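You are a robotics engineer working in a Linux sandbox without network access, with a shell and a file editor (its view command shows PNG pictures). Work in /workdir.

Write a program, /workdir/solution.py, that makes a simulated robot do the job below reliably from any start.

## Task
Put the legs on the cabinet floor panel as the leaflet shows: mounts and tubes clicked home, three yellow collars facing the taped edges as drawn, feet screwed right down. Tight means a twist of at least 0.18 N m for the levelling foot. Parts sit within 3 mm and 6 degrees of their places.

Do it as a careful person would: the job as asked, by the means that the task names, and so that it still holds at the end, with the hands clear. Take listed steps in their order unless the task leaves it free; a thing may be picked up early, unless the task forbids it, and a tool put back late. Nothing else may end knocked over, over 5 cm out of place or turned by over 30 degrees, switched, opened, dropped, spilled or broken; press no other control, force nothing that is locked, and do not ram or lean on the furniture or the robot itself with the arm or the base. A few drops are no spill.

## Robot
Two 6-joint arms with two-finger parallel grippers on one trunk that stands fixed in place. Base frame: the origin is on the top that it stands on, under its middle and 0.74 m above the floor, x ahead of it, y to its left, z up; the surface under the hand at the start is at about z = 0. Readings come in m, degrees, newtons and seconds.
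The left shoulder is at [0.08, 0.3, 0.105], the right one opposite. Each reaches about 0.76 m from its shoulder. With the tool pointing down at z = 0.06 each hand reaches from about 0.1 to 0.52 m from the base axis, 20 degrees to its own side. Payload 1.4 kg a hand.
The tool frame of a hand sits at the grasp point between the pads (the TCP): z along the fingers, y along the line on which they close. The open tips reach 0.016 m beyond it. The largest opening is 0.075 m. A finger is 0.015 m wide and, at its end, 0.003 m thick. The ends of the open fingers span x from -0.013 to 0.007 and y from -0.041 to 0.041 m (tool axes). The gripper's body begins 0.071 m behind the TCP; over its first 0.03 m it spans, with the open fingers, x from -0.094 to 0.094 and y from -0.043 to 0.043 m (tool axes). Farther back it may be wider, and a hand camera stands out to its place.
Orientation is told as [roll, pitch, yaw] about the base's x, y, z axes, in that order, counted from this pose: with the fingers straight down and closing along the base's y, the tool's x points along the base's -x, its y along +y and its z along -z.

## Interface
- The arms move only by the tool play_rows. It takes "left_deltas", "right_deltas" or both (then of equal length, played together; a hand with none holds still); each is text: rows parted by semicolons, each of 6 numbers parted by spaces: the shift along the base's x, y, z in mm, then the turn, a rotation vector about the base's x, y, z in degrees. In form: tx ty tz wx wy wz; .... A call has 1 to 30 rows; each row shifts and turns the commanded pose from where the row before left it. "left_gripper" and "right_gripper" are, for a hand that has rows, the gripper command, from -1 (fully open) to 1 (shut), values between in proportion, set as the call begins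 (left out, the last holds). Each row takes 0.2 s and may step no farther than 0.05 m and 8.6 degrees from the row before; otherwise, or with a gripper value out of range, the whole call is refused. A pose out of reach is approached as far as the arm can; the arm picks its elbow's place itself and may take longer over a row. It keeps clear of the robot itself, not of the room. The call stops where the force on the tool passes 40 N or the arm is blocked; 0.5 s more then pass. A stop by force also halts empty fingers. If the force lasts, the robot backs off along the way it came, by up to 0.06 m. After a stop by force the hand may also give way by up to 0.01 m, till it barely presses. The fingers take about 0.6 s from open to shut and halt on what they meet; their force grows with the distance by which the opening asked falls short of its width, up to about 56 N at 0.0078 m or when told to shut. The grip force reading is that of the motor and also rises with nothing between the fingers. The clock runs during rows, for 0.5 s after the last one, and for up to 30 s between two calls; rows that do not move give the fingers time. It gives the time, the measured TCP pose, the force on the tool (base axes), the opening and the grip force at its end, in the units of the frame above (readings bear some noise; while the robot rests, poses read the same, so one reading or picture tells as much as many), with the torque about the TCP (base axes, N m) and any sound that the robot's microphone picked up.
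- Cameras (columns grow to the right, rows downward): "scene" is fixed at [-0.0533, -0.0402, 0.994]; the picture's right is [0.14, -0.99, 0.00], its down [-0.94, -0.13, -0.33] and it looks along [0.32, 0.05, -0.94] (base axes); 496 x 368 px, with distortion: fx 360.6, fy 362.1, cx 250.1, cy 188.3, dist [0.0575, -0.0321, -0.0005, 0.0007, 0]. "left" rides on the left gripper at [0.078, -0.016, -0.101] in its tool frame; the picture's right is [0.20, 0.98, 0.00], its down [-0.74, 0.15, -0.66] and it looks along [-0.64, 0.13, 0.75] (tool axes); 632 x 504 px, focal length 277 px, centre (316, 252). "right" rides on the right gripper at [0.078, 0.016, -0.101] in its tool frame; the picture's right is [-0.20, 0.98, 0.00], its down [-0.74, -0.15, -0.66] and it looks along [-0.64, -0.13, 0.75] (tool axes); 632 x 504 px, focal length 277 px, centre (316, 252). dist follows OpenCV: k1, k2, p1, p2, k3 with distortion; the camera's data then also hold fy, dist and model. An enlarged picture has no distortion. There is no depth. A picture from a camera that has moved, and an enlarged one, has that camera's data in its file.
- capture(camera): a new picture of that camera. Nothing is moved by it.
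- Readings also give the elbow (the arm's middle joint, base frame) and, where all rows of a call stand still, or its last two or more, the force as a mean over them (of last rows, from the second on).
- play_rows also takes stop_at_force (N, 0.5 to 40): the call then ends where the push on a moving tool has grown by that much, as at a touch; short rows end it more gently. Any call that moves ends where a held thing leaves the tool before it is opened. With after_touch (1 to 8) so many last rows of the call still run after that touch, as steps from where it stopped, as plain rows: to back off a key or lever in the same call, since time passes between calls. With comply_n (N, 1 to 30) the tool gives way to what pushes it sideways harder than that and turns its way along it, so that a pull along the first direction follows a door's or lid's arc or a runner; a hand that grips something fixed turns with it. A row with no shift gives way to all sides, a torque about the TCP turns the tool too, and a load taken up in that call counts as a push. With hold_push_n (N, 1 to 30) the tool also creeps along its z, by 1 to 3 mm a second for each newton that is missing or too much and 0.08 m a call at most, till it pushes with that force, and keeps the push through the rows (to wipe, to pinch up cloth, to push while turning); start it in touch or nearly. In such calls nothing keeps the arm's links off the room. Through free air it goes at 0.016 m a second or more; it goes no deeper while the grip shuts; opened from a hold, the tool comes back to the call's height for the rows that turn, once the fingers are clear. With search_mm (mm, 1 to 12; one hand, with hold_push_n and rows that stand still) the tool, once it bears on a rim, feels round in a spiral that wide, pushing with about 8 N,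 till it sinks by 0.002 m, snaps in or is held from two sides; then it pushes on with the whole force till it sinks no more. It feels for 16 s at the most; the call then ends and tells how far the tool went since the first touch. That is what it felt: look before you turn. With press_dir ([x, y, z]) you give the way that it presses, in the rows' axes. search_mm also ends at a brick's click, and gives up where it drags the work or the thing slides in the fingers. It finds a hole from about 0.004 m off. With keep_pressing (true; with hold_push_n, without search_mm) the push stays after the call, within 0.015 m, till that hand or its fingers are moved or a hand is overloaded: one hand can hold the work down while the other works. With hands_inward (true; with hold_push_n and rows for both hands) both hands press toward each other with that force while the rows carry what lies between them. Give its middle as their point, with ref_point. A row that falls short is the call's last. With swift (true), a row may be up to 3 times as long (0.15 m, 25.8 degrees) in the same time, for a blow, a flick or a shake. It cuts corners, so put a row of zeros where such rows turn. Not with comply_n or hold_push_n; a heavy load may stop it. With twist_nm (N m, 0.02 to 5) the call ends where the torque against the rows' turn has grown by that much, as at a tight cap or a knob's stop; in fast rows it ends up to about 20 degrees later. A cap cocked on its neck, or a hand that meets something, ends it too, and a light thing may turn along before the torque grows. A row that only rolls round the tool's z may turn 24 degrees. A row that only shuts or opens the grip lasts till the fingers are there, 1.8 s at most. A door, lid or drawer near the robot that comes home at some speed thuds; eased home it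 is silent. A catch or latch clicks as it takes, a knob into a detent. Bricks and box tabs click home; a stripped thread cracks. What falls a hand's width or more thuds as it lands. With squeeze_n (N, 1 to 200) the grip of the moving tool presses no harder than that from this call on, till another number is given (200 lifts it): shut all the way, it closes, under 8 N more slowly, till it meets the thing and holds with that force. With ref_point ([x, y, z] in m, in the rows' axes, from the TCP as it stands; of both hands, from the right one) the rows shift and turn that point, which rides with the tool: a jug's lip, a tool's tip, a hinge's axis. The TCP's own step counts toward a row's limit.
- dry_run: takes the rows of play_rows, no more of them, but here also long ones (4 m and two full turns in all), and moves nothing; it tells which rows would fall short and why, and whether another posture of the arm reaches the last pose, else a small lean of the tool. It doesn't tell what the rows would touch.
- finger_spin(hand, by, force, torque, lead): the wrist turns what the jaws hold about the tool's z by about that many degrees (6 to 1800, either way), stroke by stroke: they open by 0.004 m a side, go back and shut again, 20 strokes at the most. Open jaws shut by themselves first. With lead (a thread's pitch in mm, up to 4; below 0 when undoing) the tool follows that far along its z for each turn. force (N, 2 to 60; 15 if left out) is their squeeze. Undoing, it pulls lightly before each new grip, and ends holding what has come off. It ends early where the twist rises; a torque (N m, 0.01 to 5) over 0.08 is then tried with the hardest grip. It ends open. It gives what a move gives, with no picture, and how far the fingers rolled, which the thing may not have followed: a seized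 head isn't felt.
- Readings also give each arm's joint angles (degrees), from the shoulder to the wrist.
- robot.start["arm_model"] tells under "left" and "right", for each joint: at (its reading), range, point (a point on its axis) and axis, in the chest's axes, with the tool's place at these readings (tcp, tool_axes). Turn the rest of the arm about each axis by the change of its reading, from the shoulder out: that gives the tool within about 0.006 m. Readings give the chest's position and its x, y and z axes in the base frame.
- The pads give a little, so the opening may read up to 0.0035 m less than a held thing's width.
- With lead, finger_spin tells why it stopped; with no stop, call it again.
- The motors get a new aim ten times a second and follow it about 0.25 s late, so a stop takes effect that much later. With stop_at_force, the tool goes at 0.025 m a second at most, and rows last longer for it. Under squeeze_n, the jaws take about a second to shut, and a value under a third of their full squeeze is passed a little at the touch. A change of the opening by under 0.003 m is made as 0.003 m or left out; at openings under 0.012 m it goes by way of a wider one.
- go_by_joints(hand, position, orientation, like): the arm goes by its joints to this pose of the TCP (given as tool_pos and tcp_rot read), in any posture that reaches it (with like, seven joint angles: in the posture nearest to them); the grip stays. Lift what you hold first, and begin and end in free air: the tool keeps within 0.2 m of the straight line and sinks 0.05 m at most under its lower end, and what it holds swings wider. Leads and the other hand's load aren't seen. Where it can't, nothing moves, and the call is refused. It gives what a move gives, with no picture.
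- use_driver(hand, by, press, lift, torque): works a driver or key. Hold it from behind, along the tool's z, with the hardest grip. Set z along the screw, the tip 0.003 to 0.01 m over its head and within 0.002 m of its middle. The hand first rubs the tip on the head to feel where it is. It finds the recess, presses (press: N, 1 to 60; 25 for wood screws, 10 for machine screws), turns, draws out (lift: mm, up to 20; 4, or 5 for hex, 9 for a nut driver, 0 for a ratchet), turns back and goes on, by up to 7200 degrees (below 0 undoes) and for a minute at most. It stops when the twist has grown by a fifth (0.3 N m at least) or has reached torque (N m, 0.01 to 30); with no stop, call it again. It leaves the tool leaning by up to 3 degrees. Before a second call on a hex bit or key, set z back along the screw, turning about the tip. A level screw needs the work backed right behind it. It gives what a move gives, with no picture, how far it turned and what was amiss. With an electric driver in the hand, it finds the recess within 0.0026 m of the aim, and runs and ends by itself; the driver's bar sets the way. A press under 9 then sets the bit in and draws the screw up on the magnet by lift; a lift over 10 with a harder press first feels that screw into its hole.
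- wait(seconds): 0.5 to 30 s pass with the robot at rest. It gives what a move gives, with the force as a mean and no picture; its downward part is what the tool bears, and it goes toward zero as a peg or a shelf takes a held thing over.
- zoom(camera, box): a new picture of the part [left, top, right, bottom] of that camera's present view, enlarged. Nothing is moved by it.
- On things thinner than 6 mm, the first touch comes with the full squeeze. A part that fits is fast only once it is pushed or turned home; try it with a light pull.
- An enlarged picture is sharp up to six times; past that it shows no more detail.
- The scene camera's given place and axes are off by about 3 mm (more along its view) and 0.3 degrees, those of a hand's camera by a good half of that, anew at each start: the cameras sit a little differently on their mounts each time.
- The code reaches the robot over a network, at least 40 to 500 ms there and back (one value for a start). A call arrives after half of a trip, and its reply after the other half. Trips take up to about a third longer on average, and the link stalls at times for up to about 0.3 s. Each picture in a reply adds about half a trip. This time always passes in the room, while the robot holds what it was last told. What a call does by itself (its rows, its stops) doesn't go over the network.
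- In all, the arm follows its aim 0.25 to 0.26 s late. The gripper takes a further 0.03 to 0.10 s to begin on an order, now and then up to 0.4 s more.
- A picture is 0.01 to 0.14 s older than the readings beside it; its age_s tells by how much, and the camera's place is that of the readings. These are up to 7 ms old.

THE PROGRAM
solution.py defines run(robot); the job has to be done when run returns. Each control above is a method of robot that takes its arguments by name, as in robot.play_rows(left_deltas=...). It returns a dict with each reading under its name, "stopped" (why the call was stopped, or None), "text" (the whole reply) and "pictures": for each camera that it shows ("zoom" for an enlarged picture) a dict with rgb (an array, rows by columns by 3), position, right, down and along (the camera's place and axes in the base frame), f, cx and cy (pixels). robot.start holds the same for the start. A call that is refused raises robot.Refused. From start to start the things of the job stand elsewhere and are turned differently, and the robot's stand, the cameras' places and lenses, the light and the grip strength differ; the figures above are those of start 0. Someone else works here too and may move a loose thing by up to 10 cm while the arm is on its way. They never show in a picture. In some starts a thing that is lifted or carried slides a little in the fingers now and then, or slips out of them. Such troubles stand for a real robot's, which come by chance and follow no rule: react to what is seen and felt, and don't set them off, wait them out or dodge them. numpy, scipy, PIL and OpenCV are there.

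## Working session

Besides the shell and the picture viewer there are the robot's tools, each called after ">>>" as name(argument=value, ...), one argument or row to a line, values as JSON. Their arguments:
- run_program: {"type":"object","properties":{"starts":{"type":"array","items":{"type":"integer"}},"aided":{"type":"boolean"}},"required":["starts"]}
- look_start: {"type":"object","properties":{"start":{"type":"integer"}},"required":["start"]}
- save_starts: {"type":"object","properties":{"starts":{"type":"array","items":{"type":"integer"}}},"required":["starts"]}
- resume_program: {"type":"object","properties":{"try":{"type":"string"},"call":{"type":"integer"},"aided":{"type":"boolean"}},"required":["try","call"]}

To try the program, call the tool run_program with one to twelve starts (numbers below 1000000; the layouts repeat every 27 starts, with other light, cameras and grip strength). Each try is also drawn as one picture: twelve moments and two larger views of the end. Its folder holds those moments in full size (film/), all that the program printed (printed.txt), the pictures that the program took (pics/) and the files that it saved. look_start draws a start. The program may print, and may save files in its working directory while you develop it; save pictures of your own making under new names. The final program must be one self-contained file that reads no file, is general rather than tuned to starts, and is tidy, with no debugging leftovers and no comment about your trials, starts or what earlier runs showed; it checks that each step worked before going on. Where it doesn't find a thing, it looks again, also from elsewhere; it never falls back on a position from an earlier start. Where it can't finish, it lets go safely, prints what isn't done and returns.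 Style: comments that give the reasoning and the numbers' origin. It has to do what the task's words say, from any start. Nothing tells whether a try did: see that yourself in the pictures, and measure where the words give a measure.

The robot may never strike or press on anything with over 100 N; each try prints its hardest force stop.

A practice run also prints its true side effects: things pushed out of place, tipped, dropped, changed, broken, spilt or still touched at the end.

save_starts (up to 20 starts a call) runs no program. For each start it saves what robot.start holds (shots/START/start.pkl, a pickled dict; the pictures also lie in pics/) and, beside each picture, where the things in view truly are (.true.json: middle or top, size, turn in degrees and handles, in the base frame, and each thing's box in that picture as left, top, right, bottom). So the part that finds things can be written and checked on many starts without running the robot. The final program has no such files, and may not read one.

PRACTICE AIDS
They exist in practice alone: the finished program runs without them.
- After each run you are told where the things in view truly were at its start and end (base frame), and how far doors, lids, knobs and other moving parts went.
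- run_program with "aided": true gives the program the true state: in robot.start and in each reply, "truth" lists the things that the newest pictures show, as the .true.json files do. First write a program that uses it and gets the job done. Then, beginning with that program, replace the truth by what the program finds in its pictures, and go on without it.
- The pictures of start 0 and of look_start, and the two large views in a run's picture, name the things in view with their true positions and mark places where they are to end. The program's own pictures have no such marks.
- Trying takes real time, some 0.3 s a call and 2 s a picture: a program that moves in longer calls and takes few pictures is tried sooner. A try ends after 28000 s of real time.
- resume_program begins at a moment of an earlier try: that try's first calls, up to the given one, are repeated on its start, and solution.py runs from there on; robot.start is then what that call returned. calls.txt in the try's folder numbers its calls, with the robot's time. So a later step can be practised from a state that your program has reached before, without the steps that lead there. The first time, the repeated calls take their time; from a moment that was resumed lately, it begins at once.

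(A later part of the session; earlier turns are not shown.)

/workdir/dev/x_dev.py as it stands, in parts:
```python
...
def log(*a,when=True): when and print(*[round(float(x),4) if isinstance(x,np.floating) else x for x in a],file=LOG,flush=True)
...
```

```bash
cd /workdir && grep -v "rival\|settle" runs/057_start37/log.txt | grep -B14 -A14 "pop" | cut -c1-200; for s in 33 40; do echo == $s; grep -v "rival\|settle\|press" runs/057_start$s/log.txt | grep -B4 -A16 "TROUBLE" | cut -c1-300; done
```

```text
   loose 1.0 0.25 [ 0.11 -0.46 -0.38] 0.4
   grip 0.035 [ 0.1 -0.7 -0.3] [-0.29 -0.5  -2.97]
   held 0.99 0.17 [ 0.03 -1.41 -0.99] [ 1.07  0.02 -0.21] y 0.19
   panel 1.0 0.26 [ 1.17  1.15 -0.4 ] -0.11
   aim (0, 0) [ 0.23 -0.27 24.24]
   sunk 29 [ 0.26 -0.07  1.54] [ 0.9 -1.8  5. ]
      press 8 [ 0.4 -0.9  9.1] 112.3 7
      press 16 [ 0.5 -1.7 17.6] 109.4 7
      press 22 [-0.7 -0.4 20.9] 105.5 7
   ! 345 heard : snap
      press 28 [-0.1 -0.7 24.1] 100.3 8
   home -2.6 [-0.1 -0.1  9.2] 8
@ 347 cpu 73 real 1188
MOVE collar 2 left 1.3 [425.4  247.93  -0.13] lean 20 t 661.9 plans 0 (0, 0) goal [241.33 -30.99  84.  ] 0
   ! 350 heard : pop
   loose 0.97 0.31 [-0.11  0.59  0.27] 0.0
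   grip 0.0426 [-0.8 -0.7 -0.5] [-0.47 -0.32 -0.02]
   held 0.94 0.21 [-0.7   0.05 -0.77] [-0.56 -0.35 -0.13] y -0.11
   panel 0.97 1.27 [ 0.29 -2.14  0.8 ] 0.77
   aim (0, 0) [-0.23 -0.24 45.03]
   sunk 49 [ 0.49  0.71 -0.62] [ 0.8 -2.6  2.7]
   home 0.2 [ 0.8 -2.6  2.7] 7
@ 375 cpu 78 real 1284
   stance right 8 60 0 15.1
   panel 0.91 2.04 [0.65 0.42 0.26] -0.14
   fitted tube 2 0.76 0.13 [ 0.06  0.12 -0.79] 1.2
   panel 0.92 1.9 [-0.84 -0.21 -0.03] -0.0
   fitted tube 2 0.68 0.14 [ 0.03  0.13 -0.46] 2.6
   aimed [ 0.49  0.45 -0.1 ] [ 0.14 -0.04 -0.16]
== 33
MOVE tube 0 right 0.4 [ 500.28 -221.58    0.37] lean 15 t 402.4 plans 0 (0, 0) goal [387.   -62.25  22.  ] 0
   loose 0.99 0.24 [1.6  0.98 0.15] -0.9
   grip 0.0333 [0.5 0.8 0.6] [ 0.05 -0.45 -0.62]
   ! 234 stopped : stopped in row 4 (right hand): the held thing left the tool; the commanded pose is now the measured one
TROUBLE stopped in row 4 (right hand): the held thing left the tool; the commanded pose is now the measured one
@ 234 cpu 49 real 774
   panel again [304.95  36.15  18.11] -4.3 0.92
survey 10 10 0.408 [('c', 360, 354, -1), ('c', 428, 221, 0), ('c', 484, 218, 0), ('t', 400, -156, -1), ('f', 191, -154, 0), ('t', 494, -145, 0), ('f', 319, -256, -1), ('f', 301, -154, -1), ('f', 232, -272, 0), ('t', 524, -222, 17, (87, 0), -17)]
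MOVE tube 0 right 0.5 [ 399.51 -156.4    -0.6 ] lean 15 t 481.7 plans 0 (0, 0) goal [385.88 -62.13  22.  ] 0
   loose 0.99 0.21 [ 0.08 -0.26 -0.05] -1.7
   grip 0.0351 [-0.1  0.1  0.8] [-1.84 -0.02 -0.07]
   held 1.0 0.13 [ 0.11  0.81 -1.06] [-0.49 -0.11 -0.33] y 0.19
   panel 0.99 0.72 [1.06 1.46 0.23] 0.16
   aim (0, 0) [ 0.45  0.58 25.13]
   sunk 24 [0.58 0.33 1.3 ] [1.3 0.8 2.8]
   ! 288 heard : snap
   home -0.5 [-2.1 -1.   4.6] 6
@ 290 cpu 63 real 938
MOVE tube 3 right 0.7 [ 494.22 -145.24   -0.36] lean 20 t 534.1 plans 0 (0, 0) goal [224.53 135.43  22.  ] 0
   loose 0.97 0.25 [0.21 1.42 0.23] -0.9
   grip 0.0351 [0.3 0.5 0.7] [ 0.57 -0.49  0.95]
== 40
MOVE tube 2 right 0.1 [ 395.06 -260.22   -1.12] lean 8 t 135.8 plans 0 (0, 0) goal [198.22 -32.58  22.  ] 0
   loose 0.97 0.23 [0.43 1.19 0.36] -1.1
   grip 0.0339 [ 0.6 -0.4  1.8] [-0.83 -0.42 -0.09]
   ! 193 stopped : stopped in row 5 (right hand): the held thing left the tool; the commanded pose is now the measured one
TROUBLE stopped in row 5 (right hand): the held thing left the tool; the commanded pose is now the measured one
@ 193 cpu 46 real 604
   panel again [286.05  60.84  18.51] 0.9 0.84
   kept tube [ 385.01 -149.3     0.23]
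survey 11 11 0.408 [('c', 470, 336, 0), ('c', 477, 145, -1), ('c', 559, 254, -1), ('f', 142, -144, 0), ('f', 232, -230, -1), ('t', 469, -135, -2), ('t', 505, -216, -3), ('f', 312, -135, -2), ('f', 316, -243, -1), ('t', 385, -149, 0), ('t', 372, -238, 11, (87, 0), 64)]
MOVE tube 2 right 0.2 [ 385.01 -149.3     0.23] lean 8 t 382.0 plans 0 (0, 0) goal [199.43 -32.46  22.  ] 0
   loose 0.92 0.15 [ 0.53  0.8  -0.59] 0.8
   grip 0.0339 [ 0.4 -0.4  1.8] [-0.38  0.53  0.96]
   held 0.98 0.1 [ 0.77  0.75 -1.05] [-0.56  0.13  0.58] y -0.28
   panel 0.99 1.3 [-0.   -0.59 -0.54] -0.07
   aim (0, 0) [-0.43  0.51 25.02]
   sunk 29 [-0.6   1.12  1.4 ] [2.  2.8 6.3]
   ! 247 heard : snap
   home -0.3 [0.6 0.1 6.4] 5
@ 249 cpu 62 real 755
MOVE tube 0 right 0.4 [ 469.04 -134.64   -2.26] lean 15 t 434.6 plans 0 (0, 0) goal [375.41 -30.63  22.  ] 0
   loose 0.95 0.24 [-1.37 -0.85  1.71] -1.7
--
MOVE tube 1 left 0.1 [247.92  60.36  17.09] lean 8 t 596.5 plans 0 (0, 0) goal [373.16 153.03  22.  ] 0
   loose 0.99 0.23 [ 2.16 -1.03 -1.87] 1.2
   grip 0.0344 [ 0.1 -1.3 -0.4] [0.31 0.02 0.85]
   ! 374 stopped : stopped in row 6 (left hand): the held thing left the tool; the commanded pose is now the measured one
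TROUBLE stopped in row 6 (left hand): the held thing left the tool; the commanded pose is now the measured one
@ 374 cpu 80 real 1102
   panel again [285.9   60.18  17.88] 0.9 0.89
survey 8 8 0.408 [('c', 478, 145, 0), ('c', 471, 337, -1), ('c', 559, 254, 0), ('f', 142, -144, 0), ('f', 232, -230, -1), ('f', 312, -135, -1), ('f', 316, -243, -1), ('t', 314, 87, 17)]
MOVE tube 1 left 0.2 [313.78  86.73  16.66] lean 8 t 668.0 plans 0 (0, 0) goal [372.5 153.5  22. ] 0
   loose 1.0 0.23 [ 1.87 -0.6  -1.19] -1.0
   grip 0.035 [ 0.9 -0.9  0.9] [-0.68 -0.19 -0.63]
   held 0.92 0.11 [ 0.22 -0.63 -2.42] [ 0.49 -0.58 -0.03] y 0.16
   panel 1.0 0.59 [-0.55  0.45  0.88] -0.48
   aim (0, 0) [ 0.39  0.56 24.64]
   sunk 34 [ 0.96  0.52 -0.2 ] [ 2.3 -0.9  4.4]
   ! 433 heard : snap
   home -1.5 [ 1.9 -1.7  8.6] 8
@ 435 cpu 87 real 1264
MOVE collar 3 left 0.2 [470.66 336.69  -0.81] lean 0 t 734.7 plans 0 (0, 0) goal [195.95 152.78  84.  ] 0
   loose 0.93 0.33 [-0.7   0.7   1.46] -0.1
   grip 0.0431 [-1.5 -0.2  0. ] [-0.2  -0.91  2.42]
```

```bash
cd /workdir && for r in runs/057_*; do echo "== $r"; awk '/      turn /{last=$0; n++} /fitted foot/{f=$0} /^@|^end/{ if(n>0){print n, last, "|", f}; n=0}' $r/log.txt | sed 's/  */ /g' | cut -c1-190; grep "   collar " $r/log.txt | tr '\n' ';' | sed 's/  */ /g'; echo; done; sed -n 344,352p runs/057_start37/calls.txt | cut -c1-420
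```

```text
== runs/057_start31
34 turn 0.6 1080 True [-0.9 -0.9 6.2] [0.06 0.01 0.45] [-0.72 0.19 -1.3 ] 8 | fitted foot 3 0.95 0.11 [-0.43 -0.2 0.65] -1.7
36 turn 0.5 1083 True [ 0.7 -0.5 7.5] [ 0. -0.01 0.43] [ 0.06 -0.9 -2. ] 8 | fitted foot 2 0.94 0.09 [ 0.02 -0.03 0.32] -2.3
35 turn 0.8 1082 True [-0.1 -2.1 8.3] [ 0.07 -0.01 0.5 ] [-1.27 -1.1 -1.83] 8 | fitted foot 1 0.98 0.11 [-0.41 -0.22 1.11] 0.6
34 turn 0.8 1080 True [ 0.5 -1.7 5.3] [ 0.13 -0.06 0.57] [ 0.9 -0.69 -3.11] 8 | fitted foot 0 0.96 0.1 [-0.17 -0.09 0.6 ] 2.3
 collar 0 0.4 0.0; collar 2 -0.2 0.0; collar 3 0.5 0.0; collar 3 0.8 0.0; collar 2 -1.0 0.0; collar 0 0.2 0.0; collar 2 -0.9 0.0; collar 3 0.4 0.0;
== runs/057_start32
36 turn 0.9 1083 True [ 0.9 -0.8 7. ] [-0.03 0.09 0.46] [-0.91 -0.92 1.3 ] 8 | fitted foot 3 0.98 0.11 [-0.17 -0.16 0.64] -2.1
36 turn 0.7 1082 True [-0.9 1.1 6.7] [0.01 0.05 0.48] [-0.85 -0.07 -1.04] 8 | fitted foot 2 0.98 0.1 [-0.12 0.05 0.02] -2.9
35 turn 0.2 1081 True [ 1. -1.3 7.7] [0.05 0.1 0.59] [-1.14 -1.72 -1.37] 8 | fitted foot 1 0.96 0.12 [-0.32 -0.44 1.51] -4.1
36 turn 1.2 1083 True [-1.7 -0.8 6.1] [ 0. -0.04 0.45] [-0.82 -2.47 -0.04] 8 | fitted foot 0 0.82 0.11 [-0.08 0.12 0.72] -1.9
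 collar 0 -0.1 0.0; collar 2 0.1 0.3; collar 3 0.0 0.0; collar 3 -0.8 0.0; collar 2 0.2 0.0; collar 0 0.4 0.0; collar 2 0.3 0.0; collar 3 -0.9 0.0;
== runs/057_start33
38 turn 0.5 1086 True [-0.3 -1.8 7.2] [0.12 0.03 0.44] [-0.03 0.06 -0.17] 8 | fitted foot 3 0.9 0.08 [-0.05 -0.14 0.43] 1.9
36 turn 0.9 1083 True [ 1. -0.7 8.1] [0.03 0.01 0.45] [-0.3 0.12 -0.37] 8 | fitted foot 2 0.94 0.06 [-0.17 0.05 0.35] -1.2
38 turn 0.8 1086 True [-0.7 -1. 6.7] [ 0.07 -0.01 0.44] [-0.13 -0.06 -2.28] 8 | fitted foot 1 0.98 0.11 [-0.4 -0.27 1.17] -2.4
36 turn 0.3 1083 True [ 1.7 -0.6 8.3] [-0.03 0.16 0.5 ] [ 0.15 -0.79 -2.54] 8 | fitted foot 0 1.0 0.09 [ 0.25 -0.32 0.42] 0.1
 collar 0 -0.2 0.0; collar 2 0.4 0.0; collar 3 0.0 0.0; collar 3 0.0 0.0; collar 2 0.3 0.0; collar 0 -0.6 0.0; collar 2 0.2 0.0; collar 3 0.1 0.0;
== runs/057_start37
39 turn 1.3 1087 True [-1.1 -1.6 6.1] [0.04 0.04 0.46] [-1.31 -0.72 -0.07] 8 | fitted foot 3 0.98 0.11 [-0.14 0.16 -0.1 ] 2.4
38 turn 1.0 1086 True [0.6 0.7 7.9] [-0.05 0.06 0.44] [ 0.63 -1.48 1.07] 8 | fitted foot 2 0.94 0.1 [-0.02 0.12 0.02] -0.3
32 turn 1.1 1081 True [-1.2 -2.2 6.4] [ 0.05 -0.05 0.49] [-0.96 -1.11 -3.94] 8 | fitted foot 1 0.62 0.07 [ 0.06 -0.1 1.07] -2.7
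39 turn 1.0 1087 True [ 1.1 -0.5 6.8] [0.06 0.02 0.44] [-0.41 0.62 -3.66] 8 | fitted foot 0 0.86 0.11 [-0.26 0.29 0.87] 1.7
 collar 0 -0.2 0.0; collar 2 2.7 0.0; collar 3 -0.0 0.0; collar 3 0.0 0.0; collar 2 2.6 0.0; collar 0 -0.4 0.0; collar 2 2.6 0.0; collar 3 -0.0 0.0;
== runs/057_start38
36 turn 0.4 1083 True [-0.6 -2. 7.4] [0.04 0.01 0.43] [ 0.07 -0.33 -2.77] 8 | fitted foot 2 0.98 0.1 [-0.29 -0.03 0.4 ] 0.7
36 turn 0.9 1084 True [ 0.4 -0.9 8.6] [0.06 0. 0.46] [-0.87 -0.35 -0.68] 8 | fitted foot 1 0.98 0.12 [-0.19 -0.2 1.55] -2.9
37 turn 1.3 1084 True [-2.2 -0.5 2.3] [ 0.08 -0.06 0.49] [-0.22 -2.09 -1.31] 8 | fitted foot 3 1.0 0.08 [0.02 0.08 1.33] 1.6
36 turn 0.9 1084 True [-0.4 -1.4 8.2] [ 0.02 -0.02 0.44] [-1.24 -0.58 -2.78] 8 | fitted foot 0 0.98 0.11 [-0.23 -0.31 0.69] -1.5
 collar 0 -0.5 0.0; collar 2 0.5 0.0; collar 3 -0.1 0.0; collar 2 0.3 0.0; collar 3 -1.0 0.0; collar 0 -0.6 0.0; collar 2 0.3 0.0; collar 3 -1.1 0.1;
== runs/057_start40
35 turn 0.5 1082 True [-1.2 0.4 6. ] [0.05 0.03 0.48] [-1.22 0.34 -1.11] 8 | fitted foot 2 0.96 0.1 [-0.05 0. -0.11] -0.3
36 turn 0.9 1083 True [-1.5 -0.7 6.4] [0.02 0.05 0.49] [ 0.06 0.81 -0.5 ] 8 | fitted foot 3 0.94 0.1 [ 0.11 -0.14 0.02] -1.7
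27 turn 1.0 1075 True [-3.8 0.9 3. ] [ 0.05 -0.17 0.43] [-1.95 -2.2 -3.19] 8 | fitted foot 1 0.96 0.1 [ 0.08 -0.28 0.65] -3.0
34 turn 0.1 1081 True [1.5 0.2 7.3] [0.02 0.14 0.44] [-0.29 -0.61 -2.8 ] 8 | fitted foot 0 1.0 0.09 [ 0.25 -0.17 0.65] -0.7
 collar 0 0.2 0.0; collar 2 1.0 0.0; collar 3 -0.4 0.0; collar 2 1.0 0.0; collar 3 -0.3 0.0; collar 0 0.2 0.0; collar 2 1.0 0.0; collar 3 -0.4 0.0;
== runs/057_start41
36 turn 0.7 1082 True [ 0.1 -1.8 7.9] [0.07 0.07 0.45] [ 0.15 0.62 -0.3 ] 8 | fitted foot 3 0.96 0.12 [ 0.05 -0.05 0.11] -1.7
36 turn 0.5 1083 True [-1.3 -3. 8.2] [ 0.18 -0.04 0.46] [-0.52 1.17 -3.11] 8 | fitted foot 2 0.87 0.09 [ 0.2 0.09 -0.57] 0.4
32 turn 0.7 1081 True [ 0.5 -1.4 7.5] [ 0.05 -0.12 0.47] [-0.43 -1.92 -4.46] 8 | fitted foot 1 0.63 0.06 [-0.03 -0.09 1.07] -1.3
39 turn 0.8 1082 True [-1.3 -0.4 5.6] [ 0.06 -0.07 0.49] [ 0.33 1.26 -0.77] 8 | fitted foot 0 0.59 0.1 [-0.04 0.08 0.54] 2.5
 collar 0 0.1 0.0; collar 2 0.5 0.0; collar 3 -0.3 0.0; collar 3 -0.5 0.0; collar 2 0.5 0.0; collar 0 -1.8 0.0; collar 2 0.4 0.0; collar 3 -0.3 0.0;
== runs/057_start42
37 turn 1.0 1084 True [-1.8 -1.8 3.7] [ 0.06 -0.15 0.51] [-0.57 -0.72 -3.07] 8 | fitted foot 3 0.96 0.09 [-0.54 -0.04 0.91] 3.3
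38 turn 0.8 1086 True [ 1.7 -1.8 9.4] [ 0.09 -0.07 0.44] [-0.32 -0.55 1.44] 8 | fitted foot 1 0.97 0.11 [-0.22 -0.34 1.63] 0.9
38 turn 0.6 1086 True [-1. -1.5 7.6] [ 0.06 -0.07 0.48] [-0.73 0.01 -0.72] 8 | fitted foot 2 0.98 0.08 [-0.26 -0.09 0.67] 1.3
36 turn 0.8 1083 True [-2.1 -0.4 5.7] [ 0.07 -0.22 0.46] [-0.27 1.94 -2.61] 8 | fitted foot 0 0.65 0.1 [-0.04 0.35 0.75] -2.6
 collar 0 0.4 0.0; collar 2 0.0 0.0; collar 3 -0.4 0.0; collar 3 -0.7 0.0; collar 2 -0.2 0.0; collar 0 0.5 0.0; collar 2 -0.3 0.0; collar 3 -0.8 0.2;
== runs/057_start43
31 turn 1.0 1080 True [-1.2 -1.8 6.2] [ 0.03 -0.14 0.43] [-0.79 -1.6 -2.96] 8 | fitted foot 1 0.8 0.07 [-0.06 -0.09 1.29] -1.1
36 turn 0.7 1084 True [-0.4 -0.1 6.6] [0.02 0.03 0.44] [-0.25 -1.34 -2.05] 8 | fitted foot 0 0.98 0.09 [-0.1 -0.18 1.04] 1.2
35 turn 0.6 1082 True [0.9 0.8 8.3] [0. 0.04 0.44] [-0.16 -0.1 -2.01] 8 | fitted foot 2 0.75 0.07 [-0.49 0.23 0.01] 0.7
38 turn 1.2 1086 True [-0.8 -1.1 7.7] [ 0. -0.02 0.5 ] [-0.02 -0.32 -0.81] 8 | fitted foot 3 1.0 0.09 [ 0.02 -0.06 0.03] -2.8
 collar 0 -0.3 0.0; collar 2 -0.1 0.0; collar 3 0.0 0.0; collar 0 -0.3 0.0; collar 2 -0.6 0.0; collar 0 -0.3 0.0; collar 2 -0.5 0.0; collar 3 -0.1 0.0;
== runs/057_start44
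37 turn 0.9 1085 True [0.7 0.7 7.6] [0. 0. 0.43] [-0.15 -0.31 1.2 ] 8 | fitted foot 2 0.98 0.1 [-0.3 -0.2 0.41] 4.9
46 turn 0.9 1096 True [ 0.8 -0.5 5.9] [0.08 0.08 0.43] [ 0.13 -0.76 -2.34] 8 | fitted foot 3 0.96 0.1 [-0.26 -0.07 0.33] 2.9
36 turn 1.3 1084 True [ 2.5 -4.1 9.2] [0.13 0.06 0.45] [-0.22 -0.01 -2.93] 8 | fitted foot 1 0.93 0.11 [-0.31 -0.24 1.22] -0.4
34 turn 1.5 1081 True [-2.1 -3.9 4.5] [ 0.24 -0.04 0.44] [-0.63 0.7 -1.02] 8 | fitted foot 0 0.74 0.11 [-0.36 0.35 0.63] 5.4
 collar 0 1.0 0.1; collar 2 0.5 0.0; collar 3 -0.1 0.0; collar 2 0.4 0.0; collar 3 -0.1 0.0; collar 0 1.1 0.0; collar 2 0.4 0.0; collar 3 -0.2 0.0;
344 657.0 s play_rows
345 658.6 s play_rows
346 660.5 s play_rows
347 661.9 s play_rows
348 667.0 s dry_run
349 667.5 s dry_run
350 669.5 s play_rows
351 672.8 s play_rows
352 675.4 s play_rows
```

```bash
cd /workdir && cat > t51.py <<'E'
import re,glob,sys,numpy as np
for r in sorted(glob.glob('runs/'+sys.argv[1]+'*')):
    seq=[]
    for l in open(r+'/log.txt'):
        m=re.match(r'\s+turn (\S+) (\d+) (\w+) \[(.*?)\] \[(.*?)\]',l)
        if m: seq.append((float(m[1]),int(m[2]),float(m[5].split()[2])))
        elif l.startswith(('@','end')) and seq:
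            free=[t for a,n,t in seq if a>20]; fine=[t for a,n,t in seq if a<5]
            print(r[5:],'free %.2f'%np.median(free),'rise %.2f'%(seq[-1][2]-np.median(fine[:8] or [0])),seq[-1][1],' '.join('%.2f'%t for t in fine[-22:])); seq=[]
E
python3 t51.py 057
```

```text
057_start31 free 0.07 rise 0.29 1080 0.16 0.16 0.19 0.20 0.21 0.17 0.22 0.23 0.21 0.32 0.27 0.28 0.27 0.38 0.33 0.31 0.30 0.32 0.23 0.33 0.33 0.45
057_start31 free 0.07 rise 0.32 1083 0.17 0.16 0.15 0.19 0.21 0.16 0.24 0.24 0.19 0.23 0.26 0.30 0.32 0.27 0.36 0.29 0.30 0.29 0.29 0.19 0.30 0.43
057_start31 free 0.07 rise 0.35 1082 0.17 0.16 0.20 0.15 0.25 0.26 0.36 0.24 0.29 0.28 0.27 0.32 0.26 0.29 0.31 0.32 0.30 0.33 0.17 0.33 0.33 0.50
057_start31 free 0.04 rise 0.41 1080 0.11 0.08 0.12 0.19 0.21 0.25 0.20 0.21 0.28 0.27 0.23 0.26 0.26 0.30 0.29 0.27 0.33 0.34 0.34 0.34 0.33 0.57
057_start32 free 0.06 rise 0.32 1083 0.16 0.21 0.18 0.23 0.24 0.24 0.23 0.28 0.27 0.29 0.28 0.30 0.31 0.33 0.40 0.29 0.10 0.28 0.30 0.34 0.34 0.46
057_start32 free 0.06 rise 0.34 1082 0.16 0.20 0.22 0.20 0.20 0.20 0.24 0.26 0.25 0.24 0.34 0.30 0.30 0.34 0.28 0.35 0.21 0.28 0.32 0.32 0.41 0.48
057_start32 free 0.07 rise 0.40 1081 0.20 0.22 0.20 0.22 0.20 0.21 0.23 0.31 0.27 0.26 0.24 0.34 0.32 0.35 0.34 0.35 0.35 0.28 0.38 0.07 0.36 0.59
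057_start32 free 0.06 rise 0.33 1083 0.14 0.09 0.19 0.13 0.18 0.23 0.23 0.21 0.21 0.23 0.26 0.26 0.33 0.34 0.32 0.32 0.33 0.32 0.36 0.36 0.31 0.45
057_start33 free 0.07 rise 0.33 1086 0.17 0.17 0.20 0.25 0.22 0.18 0.29 0.26 0.29 0.28 0.26 0.33 0.33 0.30 0.31 0.30 0.24 0.35 0.29 0.31 0.40 0.44
057_start33 free 0.07 rise 0.35 1083 0.09 0.15 0.17 0.16 0.23 0.19 0.21 0.29 0.22 0.22 0.31 0.39 0.29 0.31 0.30 0.32 0.36 0.35 0.20 0.30 0.30 0.45
057_start33 free 0.04 rise 0.33 1086 0.12 0.14 0.15 0.21 0.22 0.25 0.32 0.27 0.29 0.31 0.31 0.29 0.31 0.31 0.26 0.31 0.32 0.23 0.30 0.28 0.31 0.44
057_start33 free 0.07 rise 0.39 1083 0.19 0.19 0.18 0.15 0.26 0.20 0.17 0.24 0.34 0.25 0.30 0.37 0.31 0.32 0.32 0.28 0.33 0.34 0.35 0.21 0.33 0.50
057_start37 free 0.06 rise 0.28 1087 0.21 0.22 0.20 0.21 0.23 0.23 0.30 0.25 0.34 0.32 0.30 0.24 0.30 0.31 0.13 0.33 0.31 0.32 0.30 0.40 0.42 0.46
057_start37 free 0.06 rise 0.32 1086 0.18 0.20 0.19 0.21 0.24 0.23 0.22 0.22 0.26 0.28 0.28 0.30 0.36 0.33 0.30 0.15 0.30 0.36 0.33 0.34 0.33 0.44
057_start37 free 0.05 rise 0.33 1081 0.08 0.16 0.16 0.15 0.18 0.24 0.22 0.22 0.23 0.23 0.24 0.23 0.27 0.29 0.31 0.29 0.36 0.30 0.37 0.35 0.31 0.49
057_start37 free 0.08 rise 0.33 1087 0.12 0.18 0.19 0.17 0.23 0.17 0.29 0.27 0.25 0.25 0.31 0.29 0.26 0.31 0.28 0.29 0.31 0.27 0.31 0.32 0.33 0.44
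057_start38 free 0.06 rise 0.30 1083 0.13 0.16 0.20 0.19 0.22 0.19 0.22 0.25 0.25 0.24 0.30 0.34 0.28 0.28 0.26 0.29 0.33 0.35 0.19 0.30 0.38 0.43
057_start38 free 0.05 rise 0.35 1084 0.15 0.17 0.15 0.19 0.22 0.17 0.23 0.21 0.22 0.26 0.24 0.31 0.33 0.32 0.30 0.31 0.34 0.30 0.13 0.30 0.33 0.46
057_start38 free 0.03 rise 0.36 1084 0.14 0.17 0.17 0.17 0.25 0.16 0.20 0.18 0.21 0.23 0.26 0.28 0.30 0.30 0.29 0.31 0.30 0.31 0.33 0.28 0.25 0.49
057_start38 free 0.05 rise 0.29 1084 0.20 0.16 0.15 0.19 0.18 0.22 0.22 0.23 0.23 0.27 0.30 0.27 0.32 0.33 0.36 0.33 0.33 0.35 0.19 0.31 0.41 0.44
057_start40 free 0.06 rise 0.33 1082 0.17 0.14 0.20 0.24 0.20 0.23 0.28 0.25 0.23 0.26 0.25 0.26 0.33 0.33 0.24 0.31 0.35 0.35 0.33 0.23 0.39 0.48
057_start40 free 0.07 rise 0.36 1083 0.19 0.22 0.15 0.27 0.20 0.25 0.24 0.20 0.25 0.23 0.28 0.36 0.27 0.42 0.28 0.36 0.17 0.29 0.31 0.35 0.32 0.49
057_start40 free 0.08 rise 0.28 1075 0.10 0.11 0.12 0.15 0.15 0.15 0.20 0.21 0.22 0.23 0.25 0.24 0.26 0.25 0.26 0.25 0.36 0.43
057_start40 free 0.08 rise 0.30 1081 0.15 0.14 0.21 0.14 0.19 0.22 0.29 0.23 0.23 0.26 0.23 0.28 0.35 0.36 0.32 0.31 0.36 0.31 0.33 0.42 0.31 0.44
057_start41 free 0.06 rise 0.29 1082 0.17 0.23 0.20 0.16 0.21 0.26 0.23 0.23 0.31 0.28 0.28 0.32 0.34 0.39 0.35 0.34 0.19 0.34 0.34 0.33 0.33 0.45
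057_start41 free 0.07 rise 0.34 1083 0.11 0.15 0.18 0.20 0.30 0.21 0.22 0.22 0.23 0.24 0.26 0.26 0.35 0.36 0.32 0.34 0.37 0.29 0.32 0.26 0.33 0.46
057_start41 free 0.07 rise 0.30 1081 0.10 0.18 0.21 0.14 0.16 0.18 0.19 0.21 0.19 0.22 0.24 0.23 0.28 0.29 0.30 0.32 0.30 0.37 0.33 0.33 0.37 0.47
057_start41 free 0.08 rise 0.37 1082 0.10 0.16 0.13 0.17 0.16 0.23 0.21 0.21 0.33 0.24 0.25 0.26 0.27 0.29 0.28 0.29 0.35 0.37 0.35 0.34 0.40 0.49
057_start42 free 0.04 rise 0.39 1084 0.13 0.12 0.13 0.15 0.21 0.18 0.23 0.21 0.21 0.27 0.25 0.24 0.29 0.30 0.24 0.28 0.33 0.31 0.31 0.39 0.32 0.51
057_start42 free 0.04 rise 0.33 1086 0.16 0.17 0.14 0.20 0.20 0.22 0.22 0.26 0.32 0.35 0.23 0.26 0.28 0.34 0.33 0.28 0.32 0.14 0.33 0.31 0.33 0.44
057_start42 free 0.03 rise 0.40 1086 0.15 0.15 0.17 0.18 0.23 0.29 0.23 0.25 0.22 0.30 0.28 0.30 0.27 0.34 0.34 0.33 0.16 0.28 0.33 0.31 0.38 0.48
057_start42 free 0.05 rise 0.35 1083 0.10 0.15 0.11 0.13 0.17 0.19 0.23 0.25 0.27 0.23 0.27 0.30 0.31 0.28 0.34 0.32 0.35 0.32 0.29 0.35 0.37 0.46
057_start43 free 0.06 rise 0.27 1080 0.07 0.09 0.15 0.12 0.21 0.18 0.17 0.27 0.21 0.24 0.24 0.26 0.30 0.24 0.32 0.39 0.38 0.37 0.32 0.40 0.35 0.43
057_start43 free 0.06 rise 0.30 1084 0.13 0.20 0.21 0.20 0.21 0.25 0.25 0.25 0.24 0.24 0.32 0.41 0.30 0.34 0.29 0.32 0.33 0.11 0.34 0.32 0.37 0.44
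057_start43 free 0.08 rise 0.30 1082 0.15 0.16 0.17 0.20 0.19 0.23 0.21 0.29 0.25 0.27 0.26 0.32 0.31 0.35 0.30 0.35 0.40 0.16 0.33 0.32 0.42 0.44
057_start43 free 0.06 rise 0.38 1086 0.20 0.21 0.21 0.21 0.18 0.25 0.21 0.25 0.27 0.33 0.33 0.32 0.33 0.34 0.34 0.33 0.18 0.31 0.35 0.28 0.41 0.50
057_start44 free 0.06 rise 0.31 1085 0.15 0.19 0.20 0.11 0.20 0.23 0.25 0.25 0.28 0.23 0.29 0.31 0.28 0.37 0.32 0.33 0.14 0.36 0.34 0.35 0.33 0.43
057_start44 free 0.06 rise 0.27 1096 0.27 0.30 0.30 0.28 0.31 0.31 0.16 0.29 0.31 0.34 0.34 0.34 0.41 0.42 0.42 0.42 0.40 0.35 0.32 0.33 0.38 0.43
057_start44 free 0.06 rise 0.32 1084 0.11 0.21 0.24 0.23 0.19 0.27 0.24 0.27 0.29 0.28 0.39 0.30 0.31 0.30 0.32 0.35 0.29 0.18 0.24 0.30 0.31 0.45
057_start44 free 0.06 rise 0.27 1081 0.09 0.18 0.14 0.20 0.18 0.17 0.21 0.24 0.24 0.25 0.25 0.23 0.29 0.28 0.28 0.30 0.38 0.32 0.31 0.33 0.36 0.44
```

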